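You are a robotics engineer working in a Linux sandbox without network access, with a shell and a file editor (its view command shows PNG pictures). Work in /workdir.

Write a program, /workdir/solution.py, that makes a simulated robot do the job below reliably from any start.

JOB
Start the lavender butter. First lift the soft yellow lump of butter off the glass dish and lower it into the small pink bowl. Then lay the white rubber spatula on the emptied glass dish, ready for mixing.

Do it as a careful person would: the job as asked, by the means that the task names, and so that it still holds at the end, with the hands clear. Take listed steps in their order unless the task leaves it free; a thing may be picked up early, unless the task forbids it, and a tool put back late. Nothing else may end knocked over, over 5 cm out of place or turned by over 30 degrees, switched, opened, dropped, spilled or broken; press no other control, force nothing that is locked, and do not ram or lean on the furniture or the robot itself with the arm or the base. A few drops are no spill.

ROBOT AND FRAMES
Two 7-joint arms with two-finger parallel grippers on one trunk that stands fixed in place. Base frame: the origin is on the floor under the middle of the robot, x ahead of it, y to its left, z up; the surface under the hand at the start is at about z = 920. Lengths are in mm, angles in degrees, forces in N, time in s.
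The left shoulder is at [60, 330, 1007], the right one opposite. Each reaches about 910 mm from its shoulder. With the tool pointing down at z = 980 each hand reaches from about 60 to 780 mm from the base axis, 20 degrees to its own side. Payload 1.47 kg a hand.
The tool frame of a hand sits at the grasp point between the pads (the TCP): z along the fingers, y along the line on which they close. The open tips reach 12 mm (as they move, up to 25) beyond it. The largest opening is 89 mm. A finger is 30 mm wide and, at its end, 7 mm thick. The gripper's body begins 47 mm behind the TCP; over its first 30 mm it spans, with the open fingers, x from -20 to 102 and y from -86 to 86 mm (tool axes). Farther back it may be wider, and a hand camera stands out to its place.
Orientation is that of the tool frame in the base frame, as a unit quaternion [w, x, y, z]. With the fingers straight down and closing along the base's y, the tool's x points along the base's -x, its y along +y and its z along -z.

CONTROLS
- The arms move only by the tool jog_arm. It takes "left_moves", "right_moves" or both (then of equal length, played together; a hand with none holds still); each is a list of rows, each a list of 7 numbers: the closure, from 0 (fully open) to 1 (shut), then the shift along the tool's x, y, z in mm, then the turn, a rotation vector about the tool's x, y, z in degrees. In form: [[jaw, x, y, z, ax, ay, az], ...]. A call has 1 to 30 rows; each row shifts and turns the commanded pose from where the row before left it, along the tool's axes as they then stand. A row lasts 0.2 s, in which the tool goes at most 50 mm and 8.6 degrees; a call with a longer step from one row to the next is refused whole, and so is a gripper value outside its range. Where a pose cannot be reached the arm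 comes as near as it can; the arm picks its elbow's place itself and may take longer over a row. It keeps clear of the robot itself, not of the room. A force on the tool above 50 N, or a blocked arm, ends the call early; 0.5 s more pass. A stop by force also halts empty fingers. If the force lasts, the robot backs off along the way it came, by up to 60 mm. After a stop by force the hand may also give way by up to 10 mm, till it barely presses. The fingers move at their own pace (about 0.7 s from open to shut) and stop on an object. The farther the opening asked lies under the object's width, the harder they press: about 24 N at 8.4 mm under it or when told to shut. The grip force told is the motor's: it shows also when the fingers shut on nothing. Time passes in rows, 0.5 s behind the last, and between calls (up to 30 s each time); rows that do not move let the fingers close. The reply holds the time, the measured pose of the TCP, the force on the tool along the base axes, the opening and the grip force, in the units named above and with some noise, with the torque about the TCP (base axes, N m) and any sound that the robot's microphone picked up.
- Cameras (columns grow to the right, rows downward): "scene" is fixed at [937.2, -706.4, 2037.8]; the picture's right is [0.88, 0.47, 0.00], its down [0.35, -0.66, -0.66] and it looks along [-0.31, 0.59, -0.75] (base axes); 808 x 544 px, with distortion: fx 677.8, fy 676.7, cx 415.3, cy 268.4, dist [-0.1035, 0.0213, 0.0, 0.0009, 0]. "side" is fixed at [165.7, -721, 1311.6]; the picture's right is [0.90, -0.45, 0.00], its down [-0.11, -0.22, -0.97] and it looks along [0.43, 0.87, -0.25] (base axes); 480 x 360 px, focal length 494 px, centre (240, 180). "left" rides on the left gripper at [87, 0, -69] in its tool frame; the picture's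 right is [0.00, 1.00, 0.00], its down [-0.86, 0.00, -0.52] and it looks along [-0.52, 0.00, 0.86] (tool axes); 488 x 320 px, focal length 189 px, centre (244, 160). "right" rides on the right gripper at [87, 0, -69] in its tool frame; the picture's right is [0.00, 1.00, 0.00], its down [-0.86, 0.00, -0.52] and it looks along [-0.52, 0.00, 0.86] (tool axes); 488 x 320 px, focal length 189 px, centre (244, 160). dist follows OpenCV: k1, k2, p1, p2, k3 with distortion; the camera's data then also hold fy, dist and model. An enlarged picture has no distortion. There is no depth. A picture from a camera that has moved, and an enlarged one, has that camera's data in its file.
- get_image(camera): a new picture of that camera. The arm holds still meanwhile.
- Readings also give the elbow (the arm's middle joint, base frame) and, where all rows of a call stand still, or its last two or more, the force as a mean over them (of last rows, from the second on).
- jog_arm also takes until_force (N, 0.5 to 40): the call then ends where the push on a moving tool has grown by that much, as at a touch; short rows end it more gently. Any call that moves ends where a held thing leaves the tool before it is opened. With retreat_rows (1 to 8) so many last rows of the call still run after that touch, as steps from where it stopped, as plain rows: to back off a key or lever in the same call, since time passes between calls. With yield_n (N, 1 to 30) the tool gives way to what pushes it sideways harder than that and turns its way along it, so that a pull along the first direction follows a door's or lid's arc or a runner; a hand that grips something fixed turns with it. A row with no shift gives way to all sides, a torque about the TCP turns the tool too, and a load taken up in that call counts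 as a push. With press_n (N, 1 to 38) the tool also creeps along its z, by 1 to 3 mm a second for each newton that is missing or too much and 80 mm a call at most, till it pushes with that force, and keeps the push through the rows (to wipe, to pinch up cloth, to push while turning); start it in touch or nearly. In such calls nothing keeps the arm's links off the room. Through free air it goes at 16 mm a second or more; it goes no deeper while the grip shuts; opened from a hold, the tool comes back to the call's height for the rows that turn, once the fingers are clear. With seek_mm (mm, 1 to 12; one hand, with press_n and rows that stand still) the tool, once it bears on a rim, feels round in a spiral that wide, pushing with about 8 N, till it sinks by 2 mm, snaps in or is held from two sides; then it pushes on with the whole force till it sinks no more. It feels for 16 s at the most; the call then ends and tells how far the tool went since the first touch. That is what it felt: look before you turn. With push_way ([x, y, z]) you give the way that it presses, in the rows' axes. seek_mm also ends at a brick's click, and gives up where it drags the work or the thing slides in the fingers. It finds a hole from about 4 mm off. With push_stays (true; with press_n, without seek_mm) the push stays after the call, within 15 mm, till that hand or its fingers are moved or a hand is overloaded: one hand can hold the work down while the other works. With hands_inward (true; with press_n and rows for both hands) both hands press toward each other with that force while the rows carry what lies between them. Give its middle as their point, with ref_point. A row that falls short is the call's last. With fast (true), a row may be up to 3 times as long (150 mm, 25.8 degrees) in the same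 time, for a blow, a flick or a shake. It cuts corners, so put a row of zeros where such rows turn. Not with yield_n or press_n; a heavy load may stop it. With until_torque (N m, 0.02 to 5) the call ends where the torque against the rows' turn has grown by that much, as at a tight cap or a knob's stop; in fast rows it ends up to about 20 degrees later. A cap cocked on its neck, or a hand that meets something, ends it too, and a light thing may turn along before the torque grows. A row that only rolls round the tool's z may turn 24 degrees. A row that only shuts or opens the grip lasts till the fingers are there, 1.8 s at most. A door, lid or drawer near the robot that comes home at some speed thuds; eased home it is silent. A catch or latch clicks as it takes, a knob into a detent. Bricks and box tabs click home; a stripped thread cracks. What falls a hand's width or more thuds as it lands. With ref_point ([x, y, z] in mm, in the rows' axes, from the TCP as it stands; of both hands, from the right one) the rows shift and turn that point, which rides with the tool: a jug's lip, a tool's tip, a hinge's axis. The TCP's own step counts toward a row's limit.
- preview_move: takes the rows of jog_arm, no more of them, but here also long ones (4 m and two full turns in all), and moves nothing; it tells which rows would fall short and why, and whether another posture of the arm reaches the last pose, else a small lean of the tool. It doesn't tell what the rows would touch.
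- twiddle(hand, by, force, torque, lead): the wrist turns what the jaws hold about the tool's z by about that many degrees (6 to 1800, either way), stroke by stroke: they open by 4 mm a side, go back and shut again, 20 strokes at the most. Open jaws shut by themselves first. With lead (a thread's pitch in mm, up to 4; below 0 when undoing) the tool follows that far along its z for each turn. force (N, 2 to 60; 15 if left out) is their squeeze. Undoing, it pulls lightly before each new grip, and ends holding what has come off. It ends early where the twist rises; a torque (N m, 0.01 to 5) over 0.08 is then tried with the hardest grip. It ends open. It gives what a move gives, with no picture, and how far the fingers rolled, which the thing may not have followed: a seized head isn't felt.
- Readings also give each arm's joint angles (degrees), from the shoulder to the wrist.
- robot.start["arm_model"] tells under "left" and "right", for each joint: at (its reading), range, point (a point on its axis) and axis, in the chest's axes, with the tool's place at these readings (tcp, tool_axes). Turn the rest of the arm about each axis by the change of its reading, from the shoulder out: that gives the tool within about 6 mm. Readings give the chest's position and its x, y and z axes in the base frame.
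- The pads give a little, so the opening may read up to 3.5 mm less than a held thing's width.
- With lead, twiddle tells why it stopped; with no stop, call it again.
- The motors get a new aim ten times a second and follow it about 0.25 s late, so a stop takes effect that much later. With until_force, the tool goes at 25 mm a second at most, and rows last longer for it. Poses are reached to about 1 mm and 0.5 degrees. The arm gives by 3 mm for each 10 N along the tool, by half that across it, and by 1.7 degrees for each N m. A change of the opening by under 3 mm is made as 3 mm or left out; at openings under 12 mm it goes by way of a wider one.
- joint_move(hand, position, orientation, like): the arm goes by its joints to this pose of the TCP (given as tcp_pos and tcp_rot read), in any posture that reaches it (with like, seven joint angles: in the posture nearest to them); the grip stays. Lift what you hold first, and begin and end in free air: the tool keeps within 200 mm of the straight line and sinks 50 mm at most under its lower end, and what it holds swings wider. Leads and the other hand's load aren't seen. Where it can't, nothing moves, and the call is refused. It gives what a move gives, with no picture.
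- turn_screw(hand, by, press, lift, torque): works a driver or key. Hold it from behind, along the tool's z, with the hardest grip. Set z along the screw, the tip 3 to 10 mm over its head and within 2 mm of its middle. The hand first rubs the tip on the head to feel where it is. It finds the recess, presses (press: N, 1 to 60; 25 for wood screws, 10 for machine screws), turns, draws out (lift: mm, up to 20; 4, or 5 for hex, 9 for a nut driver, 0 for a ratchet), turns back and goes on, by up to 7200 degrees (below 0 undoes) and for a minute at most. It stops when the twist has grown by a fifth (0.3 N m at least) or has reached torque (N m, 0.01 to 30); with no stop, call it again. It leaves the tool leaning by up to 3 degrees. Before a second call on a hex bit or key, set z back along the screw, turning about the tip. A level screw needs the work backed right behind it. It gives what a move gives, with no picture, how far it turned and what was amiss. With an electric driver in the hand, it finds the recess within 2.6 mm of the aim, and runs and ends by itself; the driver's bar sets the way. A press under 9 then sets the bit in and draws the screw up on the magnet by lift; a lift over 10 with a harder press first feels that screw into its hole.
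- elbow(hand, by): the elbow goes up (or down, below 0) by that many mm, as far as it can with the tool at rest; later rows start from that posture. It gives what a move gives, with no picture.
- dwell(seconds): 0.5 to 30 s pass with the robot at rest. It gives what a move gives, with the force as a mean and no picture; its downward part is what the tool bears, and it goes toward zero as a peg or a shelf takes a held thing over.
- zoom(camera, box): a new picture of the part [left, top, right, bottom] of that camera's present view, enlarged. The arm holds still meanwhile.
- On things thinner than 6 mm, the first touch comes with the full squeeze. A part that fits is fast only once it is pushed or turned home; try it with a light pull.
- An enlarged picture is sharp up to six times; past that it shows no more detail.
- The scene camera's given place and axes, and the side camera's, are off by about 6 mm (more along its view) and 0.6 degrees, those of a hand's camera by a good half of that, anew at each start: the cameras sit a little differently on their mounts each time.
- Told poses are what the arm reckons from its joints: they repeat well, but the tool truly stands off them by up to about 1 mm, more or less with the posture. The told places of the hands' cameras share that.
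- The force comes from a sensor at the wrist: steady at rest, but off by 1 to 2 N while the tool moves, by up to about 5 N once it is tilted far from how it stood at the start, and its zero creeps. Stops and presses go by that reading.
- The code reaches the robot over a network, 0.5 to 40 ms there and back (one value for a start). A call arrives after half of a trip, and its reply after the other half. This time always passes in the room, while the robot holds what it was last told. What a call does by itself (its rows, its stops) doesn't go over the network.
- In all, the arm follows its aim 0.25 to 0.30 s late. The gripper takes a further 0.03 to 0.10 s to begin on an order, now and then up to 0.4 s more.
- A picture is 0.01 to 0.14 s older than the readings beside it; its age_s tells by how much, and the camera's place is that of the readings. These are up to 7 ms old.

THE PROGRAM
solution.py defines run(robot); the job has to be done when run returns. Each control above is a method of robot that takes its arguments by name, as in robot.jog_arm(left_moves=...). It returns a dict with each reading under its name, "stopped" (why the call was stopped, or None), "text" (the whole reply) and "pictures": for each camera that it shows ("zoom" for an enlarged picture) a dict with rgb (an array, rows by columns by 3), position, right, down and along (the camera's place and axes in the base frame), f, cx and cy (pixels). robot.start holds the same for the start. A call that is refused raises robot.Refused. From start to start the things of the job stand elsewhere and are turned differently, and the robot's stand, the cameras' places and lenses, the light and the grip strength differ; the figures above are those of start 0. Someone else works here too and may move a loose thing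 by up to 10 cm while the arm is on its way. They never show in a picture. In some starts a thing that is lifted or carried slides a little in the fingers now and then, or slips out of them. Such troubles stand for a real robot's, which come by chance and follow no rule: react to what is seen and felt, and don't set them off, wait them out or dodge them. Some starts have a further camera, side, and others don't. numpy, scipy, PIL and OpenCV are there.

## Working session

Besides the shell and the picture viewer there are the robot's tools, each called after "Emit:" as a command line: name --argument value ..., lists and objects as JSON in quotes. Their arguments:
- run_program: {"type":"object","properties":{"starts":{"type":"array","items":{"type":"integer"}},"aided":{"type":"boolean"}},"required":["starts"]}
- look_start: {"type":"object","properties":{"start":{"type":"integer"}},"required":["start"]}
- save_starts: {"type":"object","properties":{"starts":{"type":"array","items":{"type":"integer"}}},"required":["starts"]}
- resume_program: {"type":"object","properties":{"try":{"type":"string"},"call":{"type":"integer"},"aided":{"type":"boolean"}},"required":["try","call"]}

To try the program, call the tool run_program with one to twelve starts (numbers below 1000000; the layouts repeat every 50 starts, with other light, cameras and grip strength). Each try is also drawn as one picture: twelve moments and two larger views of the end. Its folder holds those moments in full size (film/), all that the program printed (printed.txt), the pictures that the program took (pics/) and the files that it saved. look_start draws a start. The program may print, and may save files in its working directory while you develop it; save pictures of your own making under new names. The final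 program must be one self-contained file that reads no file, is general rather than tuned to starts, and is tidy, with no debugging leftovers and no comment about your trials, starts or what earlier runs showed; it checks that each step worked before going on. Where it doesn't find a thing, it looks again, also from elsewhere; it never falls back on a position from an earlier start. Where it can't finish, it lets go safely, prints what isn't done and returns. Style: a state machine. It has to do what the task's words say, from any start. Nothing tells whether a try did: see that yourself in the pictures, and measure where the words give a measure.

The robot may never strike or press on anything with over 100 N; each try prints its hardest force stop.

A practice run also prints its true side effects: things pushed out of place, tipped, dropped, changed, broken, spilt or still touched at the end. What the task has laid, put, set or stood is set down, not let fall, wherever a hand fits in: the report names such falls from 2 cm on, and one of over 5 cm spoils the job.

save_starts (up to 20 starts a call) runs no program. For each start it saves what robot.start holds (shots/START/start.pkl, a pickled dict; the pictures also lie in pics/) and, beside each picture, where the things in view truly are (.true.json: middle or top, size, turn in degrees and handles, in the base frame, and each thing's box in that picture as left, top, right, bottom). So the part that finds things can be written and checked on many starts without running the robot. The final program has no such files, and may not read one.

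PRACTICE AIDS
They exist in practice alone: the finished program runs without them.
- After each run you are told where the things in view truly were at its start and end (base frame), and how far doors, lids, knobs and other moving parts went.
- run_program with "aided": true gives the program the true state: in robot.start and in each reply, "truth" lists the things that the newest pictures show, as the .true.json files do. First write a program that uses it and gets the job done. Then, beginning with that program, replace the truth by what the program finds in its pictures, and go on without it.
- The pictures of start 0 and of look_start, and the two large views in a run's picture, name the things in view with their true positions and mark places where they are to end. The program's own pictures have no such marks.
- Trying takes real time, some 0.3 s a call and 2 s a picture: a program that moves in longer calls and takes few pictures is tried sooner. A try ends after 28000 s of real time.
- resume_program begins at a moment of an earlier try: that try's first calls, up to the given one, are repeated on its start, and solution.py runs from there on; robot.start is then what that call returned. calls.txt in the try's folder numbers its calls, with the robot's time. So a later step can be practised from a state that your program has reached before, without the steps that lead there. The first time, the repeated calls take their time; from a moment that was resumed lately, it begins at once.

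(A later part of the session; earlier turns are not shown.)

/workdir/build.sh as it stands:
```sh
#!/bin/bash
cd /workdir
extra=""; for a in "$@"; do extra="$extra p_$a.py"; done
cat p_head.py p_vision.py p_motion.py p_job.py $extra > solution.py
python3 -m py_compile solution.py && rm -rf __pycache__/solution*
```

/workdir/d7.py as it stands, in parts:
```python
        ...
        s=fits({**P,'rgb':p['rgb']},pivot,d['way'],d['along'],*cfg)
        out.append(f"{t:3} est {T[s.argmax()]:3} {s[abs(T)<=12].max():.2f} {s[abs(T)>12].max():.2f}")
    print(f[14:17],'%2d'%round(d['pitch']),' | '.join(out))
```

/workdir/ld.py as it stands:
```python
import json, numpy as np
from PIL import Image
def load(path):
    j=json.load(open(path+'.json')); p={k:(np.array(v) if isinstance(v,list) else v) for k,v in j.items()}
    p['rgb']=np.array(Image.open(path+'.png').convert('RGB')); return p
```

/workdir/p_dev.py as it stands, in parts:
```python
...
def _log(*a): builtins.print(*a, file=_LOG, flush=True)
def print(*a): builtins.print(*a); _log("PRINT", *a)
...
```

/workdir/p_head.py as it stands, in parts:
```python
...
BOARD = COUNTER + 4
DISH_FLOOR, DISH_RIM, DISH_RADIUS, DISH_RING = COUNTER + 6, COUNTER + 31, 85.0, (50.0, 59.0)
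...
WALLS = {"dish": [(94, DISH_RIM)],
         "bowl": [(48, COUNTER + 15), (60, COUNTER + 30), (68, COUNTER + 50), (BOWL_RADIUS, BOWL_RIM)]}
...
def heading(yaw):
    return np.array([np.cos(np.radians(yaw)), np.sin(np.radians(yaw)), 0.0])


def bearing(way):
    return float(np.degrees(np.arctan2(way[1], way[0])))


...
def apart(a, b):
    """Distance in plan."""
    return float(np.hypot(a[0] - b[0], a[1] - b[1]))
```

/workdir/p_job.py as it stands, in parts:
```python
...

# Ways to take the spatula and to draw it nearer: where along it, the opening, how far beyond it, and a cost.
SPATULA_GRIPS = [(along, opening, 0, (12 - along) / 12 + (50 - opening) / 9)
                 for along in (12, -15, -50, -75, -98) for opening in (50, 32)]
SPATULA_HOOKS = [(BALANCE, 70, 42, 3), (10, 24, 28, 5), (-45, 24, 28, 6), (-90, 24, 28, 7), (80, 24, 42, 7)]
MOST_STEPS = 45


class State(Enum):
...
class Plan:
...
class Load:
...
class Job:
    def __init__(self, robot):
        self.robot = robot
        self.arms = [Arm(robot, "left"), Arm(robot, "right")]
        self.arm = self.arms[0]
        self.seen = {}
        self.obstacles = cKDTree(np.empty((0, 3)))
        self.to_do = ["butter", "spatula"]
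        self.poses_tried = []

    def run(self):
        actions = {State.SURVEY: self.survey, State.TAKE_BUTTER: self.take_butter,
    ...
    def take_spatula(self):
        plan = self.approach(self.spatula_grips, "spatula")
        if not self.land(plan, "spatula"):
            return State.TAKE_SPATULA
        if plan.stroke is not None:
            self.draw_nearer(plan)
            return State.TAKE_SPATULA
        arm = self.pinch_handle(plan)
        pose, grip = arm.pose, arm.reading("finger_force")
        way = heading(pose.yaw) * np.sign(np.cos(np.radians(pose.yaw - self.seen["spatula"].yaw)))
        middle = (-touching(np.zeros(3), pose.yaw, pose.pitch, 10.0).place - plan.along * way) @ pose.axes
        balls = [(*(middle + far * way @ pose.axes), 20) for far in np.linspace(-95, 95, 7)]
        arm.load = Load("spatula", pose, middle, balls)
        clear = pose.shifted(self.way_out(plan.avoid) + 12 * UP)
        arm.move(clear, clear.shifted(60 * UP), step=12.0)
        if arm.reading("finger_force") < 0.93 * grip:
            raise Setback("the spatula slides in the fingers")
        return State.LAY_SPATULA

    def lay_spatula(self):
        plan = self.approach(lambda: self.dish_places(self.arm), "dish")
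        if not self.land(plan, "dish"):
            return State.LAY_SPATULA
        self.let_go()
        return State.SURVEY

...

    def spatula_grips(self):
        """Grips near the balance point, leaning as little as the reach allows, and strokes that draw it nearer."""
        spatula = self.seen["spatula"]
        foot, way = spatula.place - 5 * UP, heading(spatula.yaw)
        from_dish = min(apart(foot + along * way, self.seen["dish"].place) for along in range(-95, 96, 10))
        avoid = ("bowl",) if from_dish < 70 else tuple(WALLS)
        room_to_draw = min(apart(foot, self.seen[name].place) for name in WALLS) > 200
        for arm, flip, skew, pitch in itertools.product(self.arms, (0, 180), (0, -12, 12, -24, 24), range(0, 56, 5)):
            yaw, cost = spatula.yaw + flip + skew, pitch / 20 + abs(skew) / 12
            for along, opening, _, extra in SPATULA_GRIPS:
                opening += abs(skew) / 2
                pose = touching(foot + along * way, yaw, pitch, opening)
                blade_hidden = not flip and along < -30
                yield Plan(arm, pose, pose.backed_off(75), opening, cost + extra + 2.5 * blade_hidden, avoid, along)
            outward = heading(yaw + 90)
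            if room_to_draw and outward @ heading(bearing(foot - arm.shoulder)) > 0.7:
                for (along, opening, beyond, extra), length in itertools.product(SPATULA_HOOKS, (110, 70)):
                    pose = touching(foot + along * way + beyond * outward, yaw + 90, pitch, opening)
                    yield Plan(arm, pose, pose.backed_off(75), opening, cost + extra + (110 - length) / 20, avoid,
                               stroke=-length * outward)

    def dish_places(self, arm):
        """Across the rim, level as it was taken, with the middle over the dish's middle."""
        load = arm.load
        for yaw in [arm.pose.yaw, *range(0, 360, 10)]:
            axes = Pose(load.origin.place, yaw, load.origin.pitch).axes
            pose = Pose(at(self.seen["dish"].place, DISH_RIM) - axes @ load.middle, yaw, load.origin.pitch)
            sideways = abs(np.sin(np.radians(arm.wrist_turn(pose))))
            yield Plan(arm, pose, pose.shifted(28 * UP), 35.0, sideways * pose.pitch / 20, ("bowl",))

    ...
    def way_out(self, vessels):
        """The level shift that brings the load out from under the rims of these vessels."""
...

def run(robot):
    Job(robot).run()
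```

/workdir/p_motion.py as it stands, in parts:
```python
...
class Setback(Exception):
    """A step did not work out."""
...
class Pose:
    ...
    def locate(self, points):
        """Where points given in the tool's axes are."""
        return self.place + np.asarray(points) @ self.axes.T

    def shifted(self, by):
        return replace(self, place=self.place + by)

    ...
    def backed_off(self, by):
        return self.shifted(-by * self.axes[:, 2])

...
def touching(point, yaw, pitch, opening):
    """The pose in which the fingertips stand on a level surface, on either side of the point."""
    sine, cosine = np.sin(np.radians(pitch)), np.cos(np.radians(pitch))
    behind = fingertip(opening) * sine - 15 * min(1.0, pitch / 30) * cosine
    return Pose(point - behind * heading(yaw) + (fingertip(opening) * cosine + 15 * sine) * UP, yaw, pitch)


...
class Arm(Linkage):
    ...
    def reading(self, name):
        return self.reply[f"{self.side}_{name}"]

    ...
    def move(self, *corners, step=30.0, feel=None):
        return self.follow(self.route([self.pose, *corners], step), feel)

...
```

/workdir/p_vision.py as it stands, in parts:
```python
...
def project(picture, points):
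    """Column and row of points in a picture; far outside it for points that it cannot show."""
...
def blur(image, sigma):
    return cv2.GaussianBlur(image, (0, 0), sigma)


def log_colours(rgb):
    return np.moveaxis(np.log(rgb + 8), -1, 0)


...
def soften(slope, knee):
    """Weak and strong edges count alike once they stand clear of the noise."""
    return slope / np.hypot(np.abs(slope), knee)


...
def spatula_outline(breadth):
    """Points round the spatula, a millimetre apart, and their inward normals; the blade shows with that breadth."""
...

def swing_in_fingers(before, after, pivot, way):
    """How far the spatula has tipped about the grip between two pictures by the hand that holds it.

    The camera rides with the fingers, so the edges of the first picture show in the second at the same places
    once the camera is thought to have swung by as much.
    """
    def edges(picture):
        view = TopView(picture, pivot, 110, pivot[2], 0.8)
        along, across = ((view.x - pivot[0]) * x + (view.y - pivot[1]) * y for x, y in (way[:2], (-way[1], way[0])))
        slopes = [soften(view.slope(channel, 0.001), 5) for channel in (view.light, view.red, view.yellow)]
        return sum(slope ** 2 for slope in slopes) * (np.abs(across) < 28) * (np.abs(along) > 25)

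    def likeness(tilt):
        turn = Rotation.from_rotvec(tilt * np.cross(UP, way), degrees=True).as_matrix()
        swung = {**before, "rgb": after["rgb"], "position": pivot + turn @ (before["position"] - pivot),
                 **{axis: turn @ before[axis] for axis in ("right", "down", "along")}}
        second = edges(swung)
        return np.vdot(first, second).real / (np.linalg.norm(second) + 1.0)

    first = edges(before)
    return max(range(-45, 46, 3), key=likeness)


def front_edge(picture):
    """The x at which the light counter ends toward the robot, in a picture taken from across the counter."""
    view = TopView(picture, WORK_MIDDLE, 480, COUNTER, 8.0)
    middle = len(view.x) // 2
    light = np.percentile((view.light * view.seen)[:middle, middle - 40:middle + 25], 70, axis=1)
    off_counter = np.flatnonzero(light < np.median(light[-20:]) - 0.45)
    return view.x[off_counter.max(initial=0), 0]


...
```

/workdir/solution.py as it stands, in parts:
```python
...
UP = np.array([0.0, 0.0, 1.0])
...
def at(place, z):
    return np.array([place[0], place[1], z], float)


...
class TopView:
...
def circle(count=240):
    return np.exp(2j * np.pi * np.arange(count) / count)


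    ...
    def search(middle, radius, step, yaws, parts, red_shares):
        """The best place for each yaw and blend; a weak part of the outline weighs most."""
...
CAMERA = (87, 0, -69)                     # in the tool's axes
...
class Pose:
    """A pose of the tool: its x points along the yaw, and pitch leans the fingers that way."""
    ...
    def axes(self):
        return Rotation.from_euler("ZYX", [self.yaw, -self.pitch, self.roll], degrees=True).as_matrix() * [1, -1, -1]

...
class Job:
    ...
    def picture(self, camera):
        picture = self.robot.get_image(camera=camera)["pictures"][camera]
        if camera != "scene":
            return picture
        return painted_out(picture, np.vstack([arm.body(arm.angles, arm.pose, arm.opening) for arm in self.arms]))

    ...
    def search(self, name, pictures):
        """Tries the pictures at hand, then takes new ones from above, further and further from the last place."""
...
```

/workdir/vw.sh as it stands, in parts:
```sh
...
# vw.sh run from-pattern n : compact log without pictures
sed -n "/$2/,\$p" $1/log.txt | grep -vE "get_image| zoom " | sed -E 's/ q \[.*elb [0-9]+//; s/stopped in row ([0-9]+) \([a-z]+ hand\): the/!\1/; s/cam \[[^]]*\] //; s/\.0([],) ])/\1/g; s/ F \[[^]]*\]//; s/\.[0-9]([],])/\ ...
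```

```bash
cd /workdir && export OMP_NUM_THREADS=1 OPENBLAS_NUM_THREADS=1; python3 - <<'E'
v=open('/workdir/p_vision.py').read()
a=v.index('def swing_in_fingers'); b=v.index('def front_edge')
v=v[:a]+'''def tilt_in_fingers(picture, grip, way, along):
    """How far the held spatula has tipped about the grip, from the outline of the half that the hand's camera sees.

    It is held so far along from its middle, and would point that way if it were level.
    """
    red, green, blue = log_colours(blur(picture["rgb"].astype(np.float32), 1.0))
    slopes = [rightward + 1j * downward for downward, rightward in map(np.gradient, (red - green, green - blue))]
    edges = sum(soften(slope, 12 * max(np.median(np.abs(slope)), 0.0005)) ** 2 for slope in slopes)
    points, normals = spatula_outline(1.0)
    in_view = (points.real - along) * np.sign(-way @ picture["down"]) > 40
    points, normals = points[in_view] - along, normals[in_view]
    weights = np.where(np.abs(normals.real) > 0.7, 3.0, 1.0)
    play = itertools.product(range(-6, 7, 3), np.linspace(-3, 3, 11), np.linspace(-0.02, 0.02, 5))
    outlines = np.array([points * (1 + 1j * turn) + complex(ahead, aside) for ahead, aside, turn in play])

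    def fit(tilt):
        plane = np.array([way * np.cos(np.radians(tilt)) + UP * np.sin(np.radians(tilt)), np.cross(UP, way)])
        here, next_to_it = (np.array(project(picture, grip + np.stack([places.real, places.imag], -1) @ plane))
                            for places in (outlines, outlines + 1j * normals))
        direction = np.arctan2(*(next_to_it - here)[::-1]) + np.pi / 2
        agreement = (ndimage.map_coordinates(edges, here[::-1], order=0) * np.exp(-2j * direction)).real
        counted = weights * (here[1] > 0)
        return np.max((agreement * counted).sum(1) / np.maximum(counted.sum(1), 40))

    return max(range(-48, 49, 6), key=fit)


'''+v[b:]
open('/workdir/p_vision.py','w').write(v)
E
./build.sh; cat > d3.py <<'E'
import pickle,glob,time,re,sys
src=open('solution.py').read().replace("    return max(range(-48, 49, 6), key=fit)","    return np.array([fit(t) for t in range(-48,49,6)])")
exec(src)
T=np.arange(-48,49,6)
for f in sorted(glob.glob('runs/%s*/tilt.pkl'%sys.argv[1])):
    d=pickle.load(open(f,'rb')); pivot=at(d['middle']+d['along']*d['way'],d['middle'][2]+3); out=[]; t0=time.time()
    for p,t in zip(d['pics'],d['tilts']):
        s=tilt_in_fingers({**d['pics'][0],'rgb':p['rgb']},pivot,d['way'],d['along'])
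        out.append(f"{t:3} est {T[s.argmax()]:3} {s[abs(T)<=12].max():.2f} {s[abs(T)>12].max():.2f}")
    print(f[14:17],'%2d'%round(d['pitch']),' | '.join(out), round(time.time()-t0,1))
E
python3 d3.py 023
```

```text
250 50   1 est   0 0.76 0.23 |   1 est   0 0.85 0.22 |   1 est   0 0.38 0.20 |  21 est  12 0.45 0.41 0.4
252 25   1 est   6 0.39 0.34 |   1 est   0 0.39 0.18 |   0 est   0 0.66 0.50 0.4
253 30   4 est   0 0.45 0.28 |   4 est   0 0.28 0.18 |   4 est   6 0.53 0.50 |  14 est  12 0.29 0.25 0.5
254 40   3 est  -6 0.63 0.16 |   3 est  -6 0.60 0.18 |   1 est   0 0.15 0.12 |  16 est   6 0.49 0.32 0.3
255  0   1 est  -6 0.12 0.09 |   1 est   0 0.11 0.08 |   1 est   0 0.15 0.12 |  10 est  12 0.12 0.10 0.6
256 10   1 est  -6 0.50 0.19 |   1 est  -6 0.40 0.16 |   1 est   6 0.26 0.21 |  26 est -30 0.14 0.46 0.3
257  0   3 est   6 0.53 0.35 |   1 est   0 0.30 0.18 |   1 est   6 0.51 0.37 |  16 est  24 0.56 0.83 0.6
258 20   1 est   0 0.23 0.12 |   1 est   0 0.15 0.10 |   1 est   0 0.24 0.14 |  19 est  18 0.12 0.14 0.5
259 20   2 est   0 0.43 0.19 |   2 est  -6 0.49 0.19 |   2 est  -6 0.19 0.09 |  11 est   6 0.39 0.21 0.4
260 25   1 est   0 0.44 0.32 |   2 est   0 0.35 0.23 |   0 est  12 0.45 0.42 |  17 est -18 0.34 0.35 0.4
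261 35   2 est   0 0.29 0.15 |   2 est   0 0.28 0.15 |   2 est   0 0.30 0.16 |  20 est  18 0.15 0.18 0.5
```

```bash
cd /workdir && python3 - <<'E'
j=open('p_job.py').read()
a=j.index('        pose, grip = arm.pose'); b=j.index('    def lay_spatula')
j=j[:a]+'''        pose, firm = arm.pose, 0.93 * arm.reading("finger_force")
        way = heading(pose.yaw) * np.sign(np.cos(np.radians(pose.yaw - self.seen["spatula"].yaw)))
        middle = (-touching(np.zeros(3), pose.yaw, pose.pitch, 10.0).place - plan.along * way) @ pose.axes
        balls = [(*(middle + far * way @ pose.axes), 20) for far in np.linspace(-95, 95, 7)]
        arm.load = Load("spatula", pose, middle, balls)
        clear = pose.shifted(self.way_out(plan.avoid) + 12 * UP)
        arm.move(clear, clear.shifted(60 * UP), step=12.0)
        grip = arm.pose.locate(middle) + plan.along * way + 3 * UP
        tilt = tilt_in_fingers(self.picture(arm.side), grip, way, plan.along)
        if self.regrips < MOST_REGRIPS and (abs(tilt) > 15 or arm.reading("finger_force") < firm):
            self.regrips += 1
            raise Setback("the spatula has slid in the fingers")
        return State.LAY_SPATULA

'''+j[b:]
j=j.replace("MOST_STEPS = 45\n","MOST_STEPS, MOST_REGRIPS = 45, 3\n")
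j=j.replace("        self.poses_tried = []\n","        self.poses_tried = []\n        self.regrips = 0\n")
a=j.index('    def spatula_grips'); b=j.index('    def dish_places')
j=j[:a]+'''    def spatula_grips(self):
        """Grips near the balance point, leaning as little as the reach allows, and strokes that draw it nearer.

        A skewed grip swings the spatula round, so it is shunned by the dish. One that leans on the dish's rim
        may also be taken at that height.
        """
        spatula = self.seen["spatula"]
        foot, way = spatula.place - 5 * UP, heading(spatula.yaw)
        from_dish = min(apart(foot + along * way, self.seen["dish"].place) for along in range(-95, 96, 10))
        avoid = ("bowl",) if from_dish < 70 else tuple(WALLS)
        feet = [(foot, 0)] + [(at(foot, DISH_RIM), 15)] * (from_dish < 100 and foot[2] > BOARD + 8)
        room_to_draw = min(apart(foot, self.seen[name].place) for name in WALLS) > 200
        for arm, flip, skew, pitch in itertools.product(self.arms, (0, 180), (0, -12, 12, -24, 24), range(0, 56, 5)):
            yaw, cost = spatula.yaw + flip + skew, pitch / 20 + abs(skew) / (12 if from_dish > 120 else 2)
            for (along, opening, extra), (base, penalty) in itertools.product(SPATULA_GRIPS, feet):
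                opening += abs(skew) / 2
                pose = touching(base + along * way, yaw, pitch, opening)
                blade_hidden = not flip and along < -30
                yield Plan(arm, pose, pose.backed_off(75), opening, cost + extra + penalty + 2.5 * blade_hidden,
                           avoid, along)
            outward = heading(yaw + 90)
            if room_to_draw and outward @ heading(bearing(foot - arm.shoulder)) > 0.7:
                for (along, opening, beyond, extra), length in itertools.product(SPATULA_HOOKS, (110, 70)):
                    pose = touching(foot + along * way + beyond * outward, yaw + 90, pitch, opening)
                    yield Plan(arm, pose, pose.backed_off(75), opening, cost + extra + (110 - length) / 20, avoid,
                               stroke=-length * outward)

'''+j[b:]
j=j.replace('''# Ways to take the spatula and to draw it nearer: where along it, the opening, how far beyond it, and a cost.
SPATULA_GRIPS = [(along, opening, 0, (12 - along) / 12 + (50 - opening) / 9)
                 for along in (12, -15, -50, -75, -98) for opening in (50, 32)]
''','''# Ways to take the spatula: where along it, the opening, and a cost.
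SPATULA_GRIPS = [(along, opening, (12 - along) / 12 + (50 - opening) / 9)
                 for along in (12, -15, -50, -75, -98) for opening in (50, 32)]
# Ways to draw it nearer: where along it, the opening, how far beyond it, and a cost.
''')
j=j.replace("(from_dish < 100 and foot[2] > BOARD + 8)","bool(from_dish < 100 and foot[2] > BOARD + 8)")
open('p_job.py','w').write(j)
d=open('p_dev.py').read()
if '_tif' not in d:
    d=d.replace("def run(robot):","_tif = tilt_in_fingers\ndef tilt_in_fingers(*a):\n    r = _tif(*a); _log('   tilt', r); return r\ndef run(robot):")
open('p_dev.py','w').write(d)
E
./build.sh dev
```

```text
(no output)
```

Emit:
run_program --starts '[251,262,264,273,276,277,271,266,268,303]' --aided true

```text
start 251: the program ran to its end; ended at 169 s after 100 calls; force stops 0; side effects: none; picture: runs/024_start251/film.png
truly, at the start (base frame, mm): butter lump middle [436.0, -26.0, 938.0]; pink bowl top [452.0, 223.0, 927.0], turned -99.0 degrees; rubber spatula middle [824.0, 145.0, 928.0], turned -90.0 degrees; glass dish middle [435.0, -24.0, 935.0], turned 76.0 degrees; jar cap middle [525.0, -209.0, 1032.0], turned 117.0 degrees; lavender jar middle [525.0, -209.0, 976.0], turned 117.0 degrees; lavender sprig middle [423.0, -212.0, 924.0], turned -176.0 degrees; small bowl middle [452.0, 223.0, 957.0], turned -99.0 degrees; corn cob middle [428.0, 498.0, 1077.0], turned -90.0 degrees; dish towel middle [449.0, -304.0, 938.0], its own corners [[524.0, -267.0, 934.0], [523.0, -338.0, 927.0], [542.0, -337.0, 939.0], [554.0, -290.0, 926.0]], 20% lying open; teaspoon middle [325.0, 67.0, 928.0], turned -83.0 degrees; corn cob middle [504.0, 526.0, 1076.0], turned 90.0 degrees; chicken drumstick middle [579.0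, 446.0, 1066.0]; lavender sprig middle [633.0, -275.0, 924.0], turned -170.0 degrees; large mug middle [626.0, -360.0, 982.0], turned -54.0 degrees; grill plate middle [542.0, 528.0, 1048.0], turned 90.0 degrees
truly, at the end (base frame, mm): butter lump middle [465.0, 219.0, 946.0]; pink bowl top [453.0, 224.0, 927.0], turned -98.0 degrees; rubber spatula middle [434.0, -24.0, 953.0], turned -130.0 degrees; glass dish middle [435.0, -24.0, 935.0], turned 76.0 degrees; corn cob middle [428.0, 498.0, 1077.0], turned -90.0 degrees; corn cob middle [504.0, 526.0, 1076.0], turned 90.0 degrees; grill plate middle [542.0, 528.0, 1048.0], turned 90.0 degrees; chicken drumstick middle [579.0, 446.0, 1066.0]; chicken thigh middle [603.0, 618.0, 1066.0]; chicken thigh middle [652.0, 441.0, 1065.0]; electric grill middle [542.0, 528.0, 980.0], turned 90.0 degrees; chicken drumstick middle [659.0, 552.0, 1066.0]; dish towel middle [449.0, -304.0, 938.0], its own corners [[524.0, -267.0, 934.0], [523.0, -338.0, 927.0], [542.0, -337.0, 939.0], [554.0, -290.0, 926.0]], 20% lying open; jar cap middle [525.0, -209.0, 1032.0], turned 117.0 degrees; large mug middle [626.0, -360.0, 982.0], turned -54.0 degrees; small bowl middle [453.0, 224.0, 957.0], turned -98.0 degrees

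start 262: the program ran to its end; ended at 135 s after 84 calls; force stops 0; side effects: none; picture: runs/024_start262/film.png
truly, at the start (base frame, mm): butter lump middle [486.0, -76.0, 938.0]; pink bowl top [411.0, 197.0, 927.0], turned 177.0 degrees; rubber spatula middle [867.0, -120.0, 928.0], turned -84.0 degrees; glass dish middle [485.0, -74.0, 935.0], turned 76.0 degrees; jar cap middle [575.0, -259.0, 1032.0], turned 117.0 degrees; small bowl middle [411.0, 197.0, 957.0], turned 177.0 degrees; lavender sprig middle [473.0, -262.0, 924.0], turned -176.0 degrees; lavender jar middle [575.0, -259.0, 976.0], turned 117.0 degrees; corn cob middle [478.0, 448.0, 1077.0], turned -90.0 degrees; teaspoon middle [375.0, 17.0, 928.0], turned -83.0 degrees; dish towel middle [499.0, -354.0, 938.0], its own corners [[574.0, -317.0, 934.0], [573.0, -388.0, 927.0], [592.0, -387.0, 939.0], [604.0, -339.0, 926.0]], 20% lying open; corn cob middle [554.0, 476.0, 1076.0], turned 90.0 degrees; chicken drumstick middle [629.0, 397.0, 1066.0]; grill plate middle [592.0, 478.0, 1048.0], turned 90.0 degrees
truly, at the end (base frame, mm): butter lump middle [406.0, 196.0, 943.0]; pink bowl top [411.0, 197.0, 927.0], turned 177.0 degrees; rubber spatula middle [484.0, -76.0, 953.0], turned 0.0 degrees; glass dish middle [485.0, -74.0, 935.0], turned 76.0 degrees; corn cob middle [478.0, 448.0, 1077.0], turned -90.0 degrees; corn cob middle [554.0, 476.0, 1076.0], turned 90.0 degrees; grill plate middle [592.0, 478.0, 1048.0], turned 90.0 degrees; chicken drumstick middle [629.0, 397.0, 1066.0]; chicken thigh middle [652.0, 568.0, 1066.0]; jar cap middle [575.0, -259.0, 1032.0], turned 117.0 degrees; dish towel middle [499.0, -354.0, 938.0], its own corners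 [[574.0, -317.0, 934.0], [573.0, -388.0, 927.0], [592.0, -387.0, 939.0], [604.0, -339.0, 926.0]], 20% lying open; electric grill middle [592.0, 478.0, 980.0], turned 90.0 degrees; chicken drumstick middle [709.0, 502.0, 1066.0]; chicken thigh middle [702.0, 391.0, 1065.0]; lavender sprig middle [473.0, -262.0, 924.0], turned -176.0 degrees; small bowl middle [411.0, 197.0, 957.0], turned 177.0 degrees

start 264: the program ran to its end; ended at 184 s after 113 calls; force stops 0; side effects: none; picture: runs/024_start264/film.png
truly, at the start (base frame, mm): butter lump middle [486.0, -76.0, 938.0]; pink bowl top [512.0, 178.0, 927.0], turned 160.0 degrees; rubber spatula middle [863.0, 43.0, 928.0], turned 110.0 degrees; glass dish middle [485.0, -74.0, 935.0], turned 76.0 degrees; teaspoon middle [375.0, 17.0, 928.0], turned -83.0 degrees; jar cap middle [575.0, -259.0, 1032.0], turned 117.0 degrees; small bowl middle [512.0, 178.0, 957.0], turned 160.0 degrees; lavender sprig middle [473.0, -262.0, 924.0], turned -176.0 degrees; corn cob middle [478.0, 448.0, 1077.0], turned -90.0 degrees; lavender jar middle [575.0, -259.0, 976.0], turned 117.0 degrees
truly, at the end (base frame, mm): butter lump middle [504.0, 196.0, 947.0]; pink bowl top [513.0, 182.0, 927.0], turned 158.0 degrees; rubber spatula middle [481.0, -76.0, 954.0], turned -151.0 degrees; glass dish middle [485.0, -74.0, 935.0], turned 76.0 degrees; corn cob middle [478.0, 448.0, 1077.0], turned -90.0 degrees; corn cob middle [554.0, 476.0, 1076.0], turned 90.0 degrees; grill plate middle [592.0, 478.0, 1048.0], turned 90.0 degrees; chicken drumstick middle [629.0, 397.0, 1066.0]; chicken thigh middle [652.0, 568.0, 1066.0]; jar cap middle [575.0, -259.0, 1032.0], turned 117.0 degrees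; dish towel middle [499.0, -354.0, 938.0], its own corners [[574.0, -317.0, 934.0], [573.0, -388.0, 927.0], [592.0, -387.0, 939.0], [604.0, -339.0, 926.0]], 20% lying open; electric grill middle [592.0, 478.0, 980.0], turned 90.0 degrees; chicken drumstick middle [709.0, 502.0, 1066.0]; chicken thigh middle [702.0, 391.0, 1065.0]; lavender sprig middle [473.0, -262.0, 924.0], turned -176.0 degrees; lavender jar middle [575.0, -259.0, 976.0], turned 117.0 degrees
TAKE_SPATULA: the spatula has slid in the fingers

start 273: the program ran to its end; ended at 185 s after 110 calls; force stops 0; side effects: none; picture: runs/024_start273/film.png
truly, at the start (base frame, mm): butter lump middle [499.0, -66.0, 938.0]; pink bowl top [514.0, 162.0, 927.0], turned -62.0 degrees; rubber spatula middle [784.0, -36.0, 928.0], turned -114.0 degrees; glass dish middle [500.0, -68.0, 935.0], turned -90.0 degrees; jar cap middle [575.0, -259.0, 1032.0], turned 117.0 degrees; lavender sprig middle [473.0, -262.0, 924.0], turned -176.0 degrees; teaspoon middle [375.0, 17.0, 928.0], turned -83.0 degrees; small bowl middle [514.0, 162.0, 957.0], turned -62.0 degrees; lavender jar middle [575.0, -259.0, 976.0], turned 117.0 degrees; dish towel middle [499.0, -354.0, 938.0], its own corners [[574.0, -317.0, 934.0], [573.0, -388.0, 927.0], [592.0, -387.0, 939.0], [604.0, -339.0, 926.0]], 20% lying open; corn cob middle [478.0, 448.0, 1077.0], turned -90.0 degrees; chicken drumstick middle [629.0, 397.0, 1066.0]; corn cob middle [554.0, 476.0, 1076.0], turned 90.0 degrees; lavender sprig middle [683.0, -325.0, 924.0], turned -170.0 degrees; grill plate middle [592.0, 478.0, 1048.0], turned 90.0 degrees
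truly, at the end (base frame, mm): butter lump middle [509.0, 160.0, 943.0]; pink bowl top [514.0, 161.0, 927.0], turned -62.0 degrees; rubber spatula middle [503.0, -66.0, 953.0], turned -150.0 degrees; glass dish middle [500.0, -68.0, 935.0], turned -90.0 degrees; corn cob middle [478.0, 448.0, 1077.0], turned -90.0 degrees; corn cob middle [554.0, 476.0, 1076.0], turned 90.0 degrees; grill plate middle [592.0, 478.0, 1048.0], turned 90.0 degrees; chicken drumstick middle [629.0, 397.0, 1066.0]; chicken thigh middle [652.0, 568.0, 1066.0]; jar cap middle [575.0, -259.0, 1032.0], turned 117.0 degrees; dish towel middle [499.0, -354.0, 938.0], its own corners [[574.0, -317.0, 934.0], [573.0, -388.0, 927.0], [592.0, -387.0, 939.0], [604.0, -339.0, 926.0]], 20% lying open; electric grill middle [592.0, 478.0, 980.0], turned 90.0 degrees; chicken drumstick middle [709.0, 502.0, 1066.0]; chicken thigh middle [702.0, 391.0, 1065.0]; lavender sprig middle [473.0, -262.0, 924.0], turned -176.0 degrees; lavender jar middle [575.0, -259.0, 976.0], turned 117.0 degrees
TAKE_SPATULA: the fingers closed on no spatula

start 276: the program ran to its end; ended at 110 s after 72 calls; force stops 0; side effects: none; picture: runs/024_start276/film.png
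truly, at the start (base frame, mm): butter lump middle [586.0, -76.0, 938.0]; pink bowl top [536.0, 190.0, 927.0], turned -100.0 degrees; rubber spatula middle [880.0, 141.0, 928.0], turned 21.0 degrees; glass dish middle [585.0, -74.0, 935.0], turned 76.0 degrees; teaspoon middle [475.0, 17.0, 928.0], turned -83.0 degrees; small bowl middle [536.0, 190.0, 957.0], turned -100.0 degrees; lavender sprig middle [573.0, -262.0, 924.0], turned -176.0 degrees; jar cap middle [675.0, -259.0, 1032.0], turned 117.0 degrees; corn cob middle [578.0, 448.0, 1077.0], turned -90.0 degrees; lavender jar middle [675.0, -259.0, 976.0], turned 117.0 degrees; dish towel middle [599.0, -354.0, 938.0], its own corners [[674.0, -317.0, 934.0], [673.0, -388.0, 927.0], [692.0, -387.0, 939.0], [704.0, -340.0, 926.0]], 20% lying open
truly, at the end (base frame, mm): butter lump middle [534.0, 195.0, 942.0]; pink bowl top [537.0, 192.0, 927.0], turned -99.0 degrees; rubber spatula middle [580.0, -68.0, 953.0], turned -39.0 degrees; glass dish middle [585.0, -74.0, 935.0], turned 76.0 degrees; corn cob middle [578.0, 448.0, 1077.0], turned -90.0 degrees; corn cob middle [654.0, 476.0, 1076.0], turned 90.0 degrees; grill plate middle [692.0, 478.0, 1048.0], turned 90.0 degrees; chicken drumstick middle [729.0, 396.0, 1066.0]; dish towel middle [599.0, -354.0, 938.0], its own corners [[674.0, -317.0, 934.0], [673.0, -388.0, 927.0], [692.0, -387.0, 939.0], [704.0, -340.0, 926.0]], 20% lying open; jar cap middle [675.0, -259.0, 1032.0], turned 117.0 degrees; chicken thigh middle [753.0, 568.0, 1066.0]
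truly, parts that move: grill dial turns from 0 (shut) to 230 (open) degrees: 0 at the start, 0 to 0 on the way, 0 at the end

start 277: the program ran to its end; ended at 114 s after 75 calls; force stops 0; side effects: none; picture: runs/024_start277/film.png
truly, at the start (base frame, mm): butter lump middle [536.0, -76.0, 938.0]; pink bowl top [584.0, 158.0, 927.0], turned 90.0 degrees; rubber spatula middle [877.0, -152.0, 928.0], turned 163.0 degrees; glass dish middle [535.0, -74.0, 935.0], turned 76.0 degrees; jar cap middle [625.0, -259.0, 1032.0], turned 117.0 degrees; lavender sprig middle [523.0, -262.0, 924.0], turned -176.0 degrees; teaspoon middle [425.0, 17.0, 928.0], turned -83.0 degrees; corn cob middle [528.0, 448.0, 1077.0], turned -90.0 degrees; lavender jar middle [625.0, -259.0, 976.0], turned 117.0 degrees; small bowl middle [584.0, 158.0, 957.0], turned 90.0 degrees; dish towel middle [549.0, -354.0, 938.0], its own corners [[624.0, -317.0, 934.0], [623.0, -388.0, 927.0], [642.0, -387.0, 939.0], [654.0, -339.0, 926.0]], 20% lying open; corn cob middle [604.0, 476.0, 1076.0], turned 90.0 degrees; chicken drumstick middle [679.0, 397.0, 1066.0]
truly, at the end (base frame, mm): butter lump middle [577.0, 147.0, 944.0]; pink bowl top [583.0, 156.0, 927.0], turned 89.0 degrees; rubber spatula middle [534.0, -69.0, 953.0], turned -150.0 degrees; glass dish middle [535.0, -74.0, 935.0], turned 76.0 degrees; corn cob middle [528.0, 448.0, 1077.0], turned -90.0 degrees; corn cob middle [604.0, 476.0, 1076.0], turned 90.0 degrees; grill plate middle [642.0, 478.0, 1048.0], turned 90.0 degrees; chicken drumstick middle [679.0, 397.0, 1066.0]; dish towel middle [549.0, -354.0, 938.0], its own corners [[624.0, -317.0, 934.0], [623.0, -388.0, 927.0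], [642.0, -387.0, 939.0], [654.0, -339.0, 926.0]], 20% lying open; chicken thigh middle [702.0, 568.0, 1066.0]; jar cap middle [625.0, -259.0, 1032.0], turned 117.0 degrees; electric grill middle [642.0, 478.0, 980.0], turned 90.0 degrees; lavender sprig middle [523.0, -262.0, 924.0], turned -176.0 degrees; chicken drumstick middle [759.0, 503.0, 1066.0]; chicken thigh middle [752.0, 391.0, 1065.0]

start 271: the program ran to its end; ended at 110 s after 75 calls; force stops 0; side effects: none; picture: runs/024_start271/film.png
truly, at the start (base frame, mm): butter lump middle [486.0, -26.0, 938.0]; pink bowl top [534.0, 208.0, 927.0], turned 90.0 degrees; rubber spatula middle [660.0, -9.0, 928.0], turned 92.0 degrees; glass dish middle [485.0, -24.0, 935.0], turned 76.0 degrees; jar cap middle [575.0, -209.0, 1032.0], turned 117.0 degrees; teaspoon middle [375.0, 67.0, 928.0], turned -83.0 degrees; lavender sprig middle [473.0, -212.0, 924.0], turned -176.0 degrees; lavender jar middle [575.0, -209.0, 976.0], turned 117.0 degrees; dish towel middle [499.0, -304.0, 938.0], its own corners [[574.0, -267.0, 934.0], [573.0, -338.0, 927.0], [592.0, -337.0, 939.0], [604.0, -289.0, 926.0]], 20% lying open; small bowl middle [534.0, 208.0, 957.0], turned 90.0 degrees; lavender sprig middle [683.0, -275.0, 924.0], turned -170.0 degrees
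truly, at the end (base frame, mm): butter lump middle [525.0, 198.0, 944.0]; pink bowl top [531.0, 208.0, 927.0], turned 90.0 degrees; rubber spatula middle [488.0, -26.0, 953.0], turned 80.0 degrees; glass dish middle [485.0, -24.0, 935.0], turned 76.0 degrees; corn cob middle [478.0, 498.0, 1077.0], turned -90.0 degrees; corn cob middle [554.0, 526.0, 1076.0], turned 90.0 degrees; grill plate middle [592.0, 528.0, 1048.0], turned 90.0 degrees; chicken drumstick middle [629.0, 447.0, 1066.0]; chicken thigh middle [652.0, 618.0, 1066.0]; electric grill middle [592.0, 528.0, 980.0], turned 90.0 degrees; chicken thigh middle [702.0, 441.0, 1065.0]; dish towel middle [499.0, -304.0, 938.0], its own corners [[574.0, -267.0, 934.0], [573.0, -338.0, 927.0], [592.0, -337.0, 939.0], [604.0, -289.0, 926.0]], 20% lying open; chicken drumstick middle [709.0, 552.0, 1066.0]; jar cap middle [575.0, -209.0, 1032.0], turned 117.0 degrees; large mug middle [676.0, -360.0, 982.0], turned -54.0 degrees; small bowl middle [531.0, 208.0, 957.0], turned 90.0 degrees

start 266: the program ran to its end; ended at 157 s after 98 calls; force stops 0; side effects: none; picture: runs/024_start266/film.png
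truly, at the start (base frame, mm): butter lump middle [436.0, -26.0, 938.0]; pink bowl top [467.0, 192.0, 927.0], turned -88.0 degrees; rubber spatula middle [690.0, -40.0, 928.0], turned 98.0 degrees; glass dish middle [435.0, -24.0, 935.0], turned 76.0 degrees; jar cap middle [525.0, -209.0, 1032.0], turned 117.0 degrees; lavender jar middle [525.0, -209.0, 976.0], turned 117.0 degrees; lavender sprig middle [423.0, -212.0, 924.0], turned -176.0 degrees; small bowl middle [467.0, 192.0, 957.0], turned -88.0 degrees; teaspoon middle [325.0, 67.0, 928.0], turned -83.0 degrees; dish towel middle [449.0, -304.0, 938.0], its own corners [[524.0, -267.0, 934.0], [523.0, -338.0, 927.0], [542.0, -337.0, 939.0], [554.0, -290.0, 926.0]], 20% lying open; corn cob middle [428.0, 498.0, 1077.0], turned -90.0 degrees; chicken drumstick middle [579.0, 446.0, 1066.0]; corn cob middle [504.0, 526.0, 1076.0], turned 90.0 degrees; lavender sprig middle [633.0, -275.0, 924.0], turned -170.0 degrees; large mug middle [626.0, -360.0, 982.0], turned -54.0 degrees; cutting board middle [716.0, -2.0, 922.0], turned 89.0 degrees
truly, at the end (base frame, mm): butter lump middle [465.0, 190.0, 943.0]; pink bowl top [467.0, 192.0, 927.0], turned -88.0 degrees; rubber spatula middle [442.0, -18.0, 953.0], turned -170.0 degrees; glass dish middle [435.0, -24.0, 935.0], turned 76.0 degrees; corn cob middle [428.0, 498.0, 1077.0], turned -90.0 degrees; corn cob middle [504.0, 526.0, 1076.0], turned 90.0 degrees; grill plate middle [542.0, 528.0, 1048.0], turned 90.0 degrees; chicken drumstick middle [579.0, 446.0, 1066.0]; chicken thigh middle [603.0, 618.0, 1066.0]; chicken thigh middle [652.0, 441.0, 1065.0]; electric grill middle [542.0, 528.0, 980.0], turned 90.0 degrees; chicken drumstick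 middle [659.0, 552.0, 1066.0]; dish towel middle [449.0, -304.0, 938.0], its own corners [[524.0, -267.0, 934.0], [523.0, -338.0, 927.0], [542.0, -337.0, 939.0], [554.0, -290.0, 926.0]], 20% lying open; jar cap middle [525.0, -209.0, 1032.0], turned 117.0 degrees; large mug middle [626.0, -360.0, 982.0], turned -54.0 degrees; lavender jar middle [525.0, -209.0, 976.0], turned 117.0 degrees
TAKE_SPATULA: the fingers closed on no spatula

start 268: the program ran to its end; ended at 280 s after 165 calls; force stops 0; side effects: none; picture: runs/024_start268/film.png
truly, at the start (base frame, mm): butter lump middle [536.0, -26.0, 938.0]; pink bowl top [573.0, 242.0, 927.0], turned 175.0 degrees; rubber spatula middle [741.0, -65.0, 928.0], turned -94.0 degrees; glass dish middle [535.0, -24.0, 935.0], turned 76.0 degrees; teaspoon middle [425.0, 67.0, 928.0], turned -83.0 degrees; jar cap middle [625.0, -209.0, 1032.0], turned 117.0 degrees; lavender sprig middle [523.0, -212.0, 924.0], turned -176.0 degrees
truly, at the end (base frame, mm): butter lump middle [570.0, 231.0, 945.0]; pink bowl top [575.0, 246.0, 927.0], turned 178.0 degrees; rubber spatula middle [540.0, -22.0, 953.0], turned -150.0 degrees; glass dish middle [535.0, -24.0, 935.0], turned 76.0 degrees; corn cob middle [528.0, 498.0, 1077.0], turned -90.0 degrees; corn cob middle [604.0, 526.0, 1076.0], turned 90.0 degrees; grill plate middle [642.0, 528.0, 1048.0], turned 90.0 degrees; chicken drumstick middle [679.0, 446.0, 1066.0]; dish towel middle [549.0, -304.0, 938.0], its own corners [[624.0, -267.0, 934.0], [623.0, -338.0, 927.0], [642.0, -337.0, 939.0], [654.0, -290.0, 926.0]], 20% lying open; chicken thigh middle [703.0, 618.0, 1066.0]; electric grill middle [642.0, 528.0, 980.0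], turned 90.0 degrees; jar cap middle [625.0, -209.0, 1032.0], turned 117.0 degrees; chicken thigh middle [752.0, 441.0, 1065.0]; small bowl middle [575.0, 246.0, 957.0], turned 178.0 degrees; chicken drumstick middle [759.0, 552.0, 1066.0]
TAKE_SPATULA: the fingers closed on no spatula
TAKE_SPATULA: the spatula has slid in the fingers
TAKE_SPATULA: the spatula has slid in the fingers

start 303: the program ran to its end; ended at 108 s after 72 calls; force stops 0; side effects: none; picture: runs/024_start303/film.png
truly, at the start (base frame, mm): butter lump middle [536.0, -26.0, 938.0]; pink bowl top [514.0, 244.0, 927.0], turned -12.0 degrees; rubber spatula middle [798.0, 1.0, 928.0], turned 143.0 degrees; glass dish middle [535.0, -24.0, 935.0], turned 76.0 degrees; teaspoon middle [425.0, 67.0, 928.0], turned -83.0 degrees; jar cap middle [625.0, -209.0, 1032.0], turned 117.0 degrees; lavender sprig middle [523.0, -212.0, 924.0], turned -176.0 degrees; small bowl middle [514.0, 244.0, 957.0], turned -12.0 degrees
truly, at the end (base frame, mm): butter lump middle [497.0, 247.0, 947.0]; pink bowl top [513.0, 245.0, 927.0], turned -12.0 degrees; rubber spatula middle [537.0, -24.0, 953.0], turned 143.0 degrees; glass dish middle [535.0, -24.0, 935.0], turned 76.0 degrees; corn cob middle [528.0, 498.0, 1077.0], turned -90.0 degrees; corn cob middle [604.0, 526.0, 1076.0], turned 90.0 degrees; grill plate middle [642.0, 528.0, 1048.0], turned 90.0 degrees; chicken drumstick middle [679.0, 447.0, 1066.0]; dish towel middle [549.0, -304.0, 938.0], its own corners [[624.0, -267.0, 934.0], [623.0, -338.0, 927.0], [642.0, -337.0, 939.0], [654.0, -289.0, 926.0]], 20% lying open; chicken thigh middle [702.0, 618.0, 1066.0]; small bowl middle [513.0, 245.0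, 957.0], turned -12.0 degrees; electric grill middle [642.0, 528.0, 980.0], turned 90.0 degrees; jar cap middle [625.0, -209.0, 1032.0], turned 117.0 degrees; chicken thigh middle [752.0, 441.0, 1065.0]; chicken drumstick middle [759.0, 553.0, 1066.0]
```

```bash
cd /workdir && grep -A0 " tilt" runs/024*/log.txt | tr '\n' ' ' | sed 's/runs.024_//g; s/.log.txt://g'; echo; for s in 264 268; do echo == $s; grep -vE "get_image| zoom " runs/024_start$s/log.txt | grep -B7 -A9 "has slid" | sed -E 's/ q \[.*elb [0-9]+//; s/stopped in row ([0-9]+) \([a-z]+ hand\): the/!\1/; s/cam \[[^]]*\] //; s/\.0([],) ])/\1/g; s/ F \[[^]]*\]//; s/\.[0-9]([],])/\1/g' | cut -c1-120; done
```

```text
start251   tilt 0 -- start262   tilt -6 -- start264   tilt -36 -- start264   tilt 6 -- start266   tilt -6 -- start268   tilt -48 -- start268   tilt -42 -- start268   tilt 0 -- start271   tilt 0 -- start273   tilt 0 -- start276   tilt 0 -- start277   tilt 0 -- start303   tilt -6 
== 264
   find spatula 140 ([849, 41, 929], 164, 0.64)
61 t110 jog l n1 f ask56 [826, 45, 952] [-3, 55, -0] w 55.5 0.1 
62 t111.1 jog l n1 f ask0 [827, 44, 952] [-3, 55, -0] w 10 28.2 
   TRUE rubber spatula [854, 43, 928] 177 1 [921, 934]
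63 t112.8 jog l n6 f ask0 [827, 45, 1024] [-3, 55, -0] w 10 27.7 
   TRUE rubber spatula [854, 43, 1000] 177 1 [994, 1007]
   tilt -36
PRINT TAKE_SPATULA: the spatula has slid in the fingers
65 t114 jog l n3 f ask0 [827, 45, 1024] [-3, 55, -0] w 10 27.9 
66 t115.2 jog l n3 f ask0 [826, 44, 997] [-3, 55, -0] w 10 27.5 
   TRUE rubber spatula [853, 43, 972] 176 1 [966, 979]
67 t118.4 jog l n20 f2.5 ask0 [826, 44, 952] [-3, 55, -0] w 10 27.4 !14 force
   TRUE rubber spatula [853, 42, 928] 176 1 [921, 934]
68 t119.5 jog l n2 f ask27 [826, 44, 952] [-3, 55, -0] w 26.8 0.2 
69 t120.4 jog l n2 f ask27 [827, 45, 966] [-3, 55, -0] w 26.8 0 
70 t121.6 jog l n2 f ask44 [826, 44, 966] [-3, 55, -0] w 44 0.1 
71 t122.5 jog l n2 f ask44 [826, 44, 980] [-3, 55, -0] w 44 0 
== 268
   felt None 0.4 pitch 10
   find spatula 140 ([722, -59, 929], 239, 0.91)
84 t157.3 jog r n1 f ask50 [719, -65, 952] [59, 10, 0] w 50 0 
85 t158.4 jog r n1 f ask0 [719, -65, 952] [59, 10, 0] w 10.4 23.7 
86 t160.2 jog r n6 f ask0 [703, -71, 1024] [59, 10, 0] w 10.4 23.1 
   TRUE rubber spatula [709, -62, 1000] -121 1 [994, 1006]
   tilt -48
PRINT TAKE_SPATULA: the spatula has slid in the fingers
88 t161.5 jog r n3 f ask0 [703, -71, 1024] [59, 10, 0] w 10.4 22.5 
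89 t162.6 jog r n3 f ask0 [714, -67, 998] [59, 10, 0] w 10.4 23.4 
   TRUE rubber spatula [720, -58, 974] -121 1 [968, 979]
90 t165.9 jog r n20 f2.5 ask0 [714, -67, 952] [59, 10, -0] w 10.4 22.9 !14 forc
   TRUE rubber spatula [720, -58, 928] -121 1 [922, 934]
91 t167.1 jog r n2 f ask27 [714, -67, 952] [59, 10, 0] w 27.2 0 
92 t168.1 jog r n2 f ask27 [714, -67, 966] [59, 10, 0] w 27.2 0.1 
93 t169.2 jog r n2 f ask44 [714, -67, 966] [59, 10, 0] w 44.4 0.1 
94 t170.2 jog r n2 f ask44 [714, -67, 980] [59, 10, 0] w 44.4 0 
--
   find spatula 140 ([717, -61, 929], 239, 0.83)
114 t204.5 jog r n1 f ask62 [715, -67, 952] [35, 10, 0] w 62 0 
115 t205.9 jog r n1 f ask0 [715, -67, 955] [34, 10, 0] w 10.4 22.9 
   TRUE rubber spatula [724, -62, 928] -145 3 [921, 935]
116 t207.7 jog r n6 f ask0 [712, -68, 1024] [34, 10, 0] w 10.4 22.7 
   TRUE rubber spatula [721, -63, 997] -145 3 [990, 1004]
   tilt -42
PRINT TAKE_SPATULA: the spatula has slid in the fingers
118 t208.9 jog r n3 f ask0 [712, -68, 1024] [34, 10, 0] w 10.4 23 
119 t210.1 jog r n3 f ask0 [716, -68, 1000] [34, 10, 0] w 10.4 22.9 
   TRUE rubber spatula [724, -62, 974] -145 3 [967, 981]
120 t213.4 jog r n21 f2.5 ask0 [716, -67, 954] [34, 10, 0] w 10.4 22.6 !14 forc
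   TRUE rubber spatula [724, -62, 928] -145 3 [922, 935]
121 t215 jog r n2 f ask27 [716, -67, 954] [34, 10, 0] w 27.2 0.1 
122 t216 jog r n2 f ask27 [716, -67, 968] [34, 10, 0] w 27.2 0.1 
123 t217.3 jog r n2 f ask44 [715, -67, 968] [34, 10, 0] w 44 0.1 
124 t218.3 jog r n2 f ask44 [715, -67, 982] [34, 10, 0] w 44 0 
```

```bash
cd /workdir && export OMP_NUM_THREADS=1 OPENBLAS_NUM_THREADS=1; cat > d8.py <<'E'
import re,glob,json,ast,pickle,sys
from solution import *
from ld import load
S=[]
for f in sorted(glob.glob('runs/02[4-9]*/log.txt')):
    L=open(f).read().split('\n'); d=f[:-7]
    pics=sorted(glob.glob(d+'pics/*_left.png')+glob.glob(d+'pics/*_right.png'))
    for i,l in enumerate(L):
        if l.startswith('   tilt'):
            j=next(x for x in L[i::-1] if ' jog ' in x); pl=next(x for x in L[i::-1] if ' plan ' in x); tr=next((x for x in L[i::-1] if 'TRUE rubber' in x),None)
            sy=ast.literal_eval(next(x for x in L[i::-1] if 'find spatula' in x and 'None' not in x).split(' 140 ')[-1])[1]
            m=re.search(r'(\[.*?\]) (\[.*?\])',j); p=np.array(ast.literal_eval(m[1])); e=ast.literal_eval(m[2]); pose=Pose(p,*e)
            along=float(re.search(r'along (\S+)',pl)[1])
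            cam=pose.locate(CAMERA)
            best=min(pics,key=lambda q:np.linalg.norm(np.array((J:=json.load(open(q[:-3]+'json')))['position'])-cam)+100*np.linalg.norm(J['right']-pose.axes[:,1]))
            way=heading(pose.yaw)*np.sign(np.cos(np.radians(pose.yaw-sy)))
            grip=p-touching(np.zeros(3),pose.yaw,pose.pitch,10.0).place+3*UP
            S.append((d[5:-1],load(best[:-4]),grip,way,along,int(tr.split('] ')[1].split()[1]) if tr else 1))
for f in sorted(glob.glob('runs/02*/tilt.pkl')):
    d=pickle.load(open(f,'rb')); pivot=at(d['middle']+d['along']*d['way'],d['middle'][2]+3)
    for p,t in list(zip(d['pics'],d['tilts']))[1:]: S.append((f[5:17],{**d['pics'][0],'rgb':p['rgb']},pivot,d['way'],d['along'],t))
pickle.dump(S,open('held.pkl','wb'))
ims=[]
for n,p,g,w,a,t in S[:13]:
    e=tilt_in_fingers(p,g,w,a)
    if abs(e)>12 or len(ims)==3:
        im=cv2.resize(p['rgb'][:230,164:324],None,fx=2,fy=2); pts,_=spatula_outline(1.0); pts=pts-a
        c,r=project(p,g+pts.real[:,None]*w+pts.imag[:,None]*np.cross(UP,w))
        for x,y in list(zip(c,r))[::4]: cv2.circle(im,(int((x-164)*2),int(y*2)),1,(255,0,0),-1)
        ims.append(im); print(n,e)
cv2.imwrite('v.png',np.hstack(ims)[...,::-1])
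E
./build.sh; python3 d8.py
```

```text
Traceback (most recent call last):
  File "/workdir/d8.py", line 11, in <module>
    sy=ast.literal_eval(next(x for x in L[i::-1] if 'find spatula' in x and 'None' not in x).split(' 140 ')[-1])[1]
       ~~~~~~~~~~~~~~~~^^^^^^^^^^^^^^^^^^^^^^^^^^^^^^^^^^^^^^^^^^^^^^^^^^^^^^^^^^^^^^^^^^^^^^^^^^^^^^^^^^^^^^^^^
SyntaxError: invalid syntax
```

View /workdir/v.png

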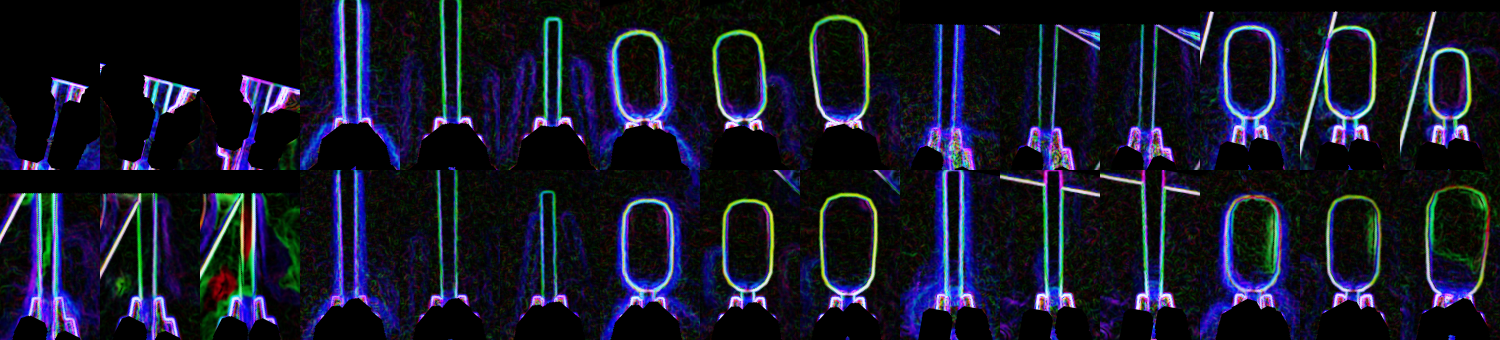

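```bash
cd /workdir && export OMP_NUM_THREADS=1 OPENBLAS_NUM_THREADS=1; sed -i "s/.split(' 140 ')\[-1\])\[1\]/.split('.0 (')[-1][:-1])[1]/" d8.py && python3 d8.py
```

```text
024_start264 -36
024_start268 -48
024_start268 -42
024_start268 0
```

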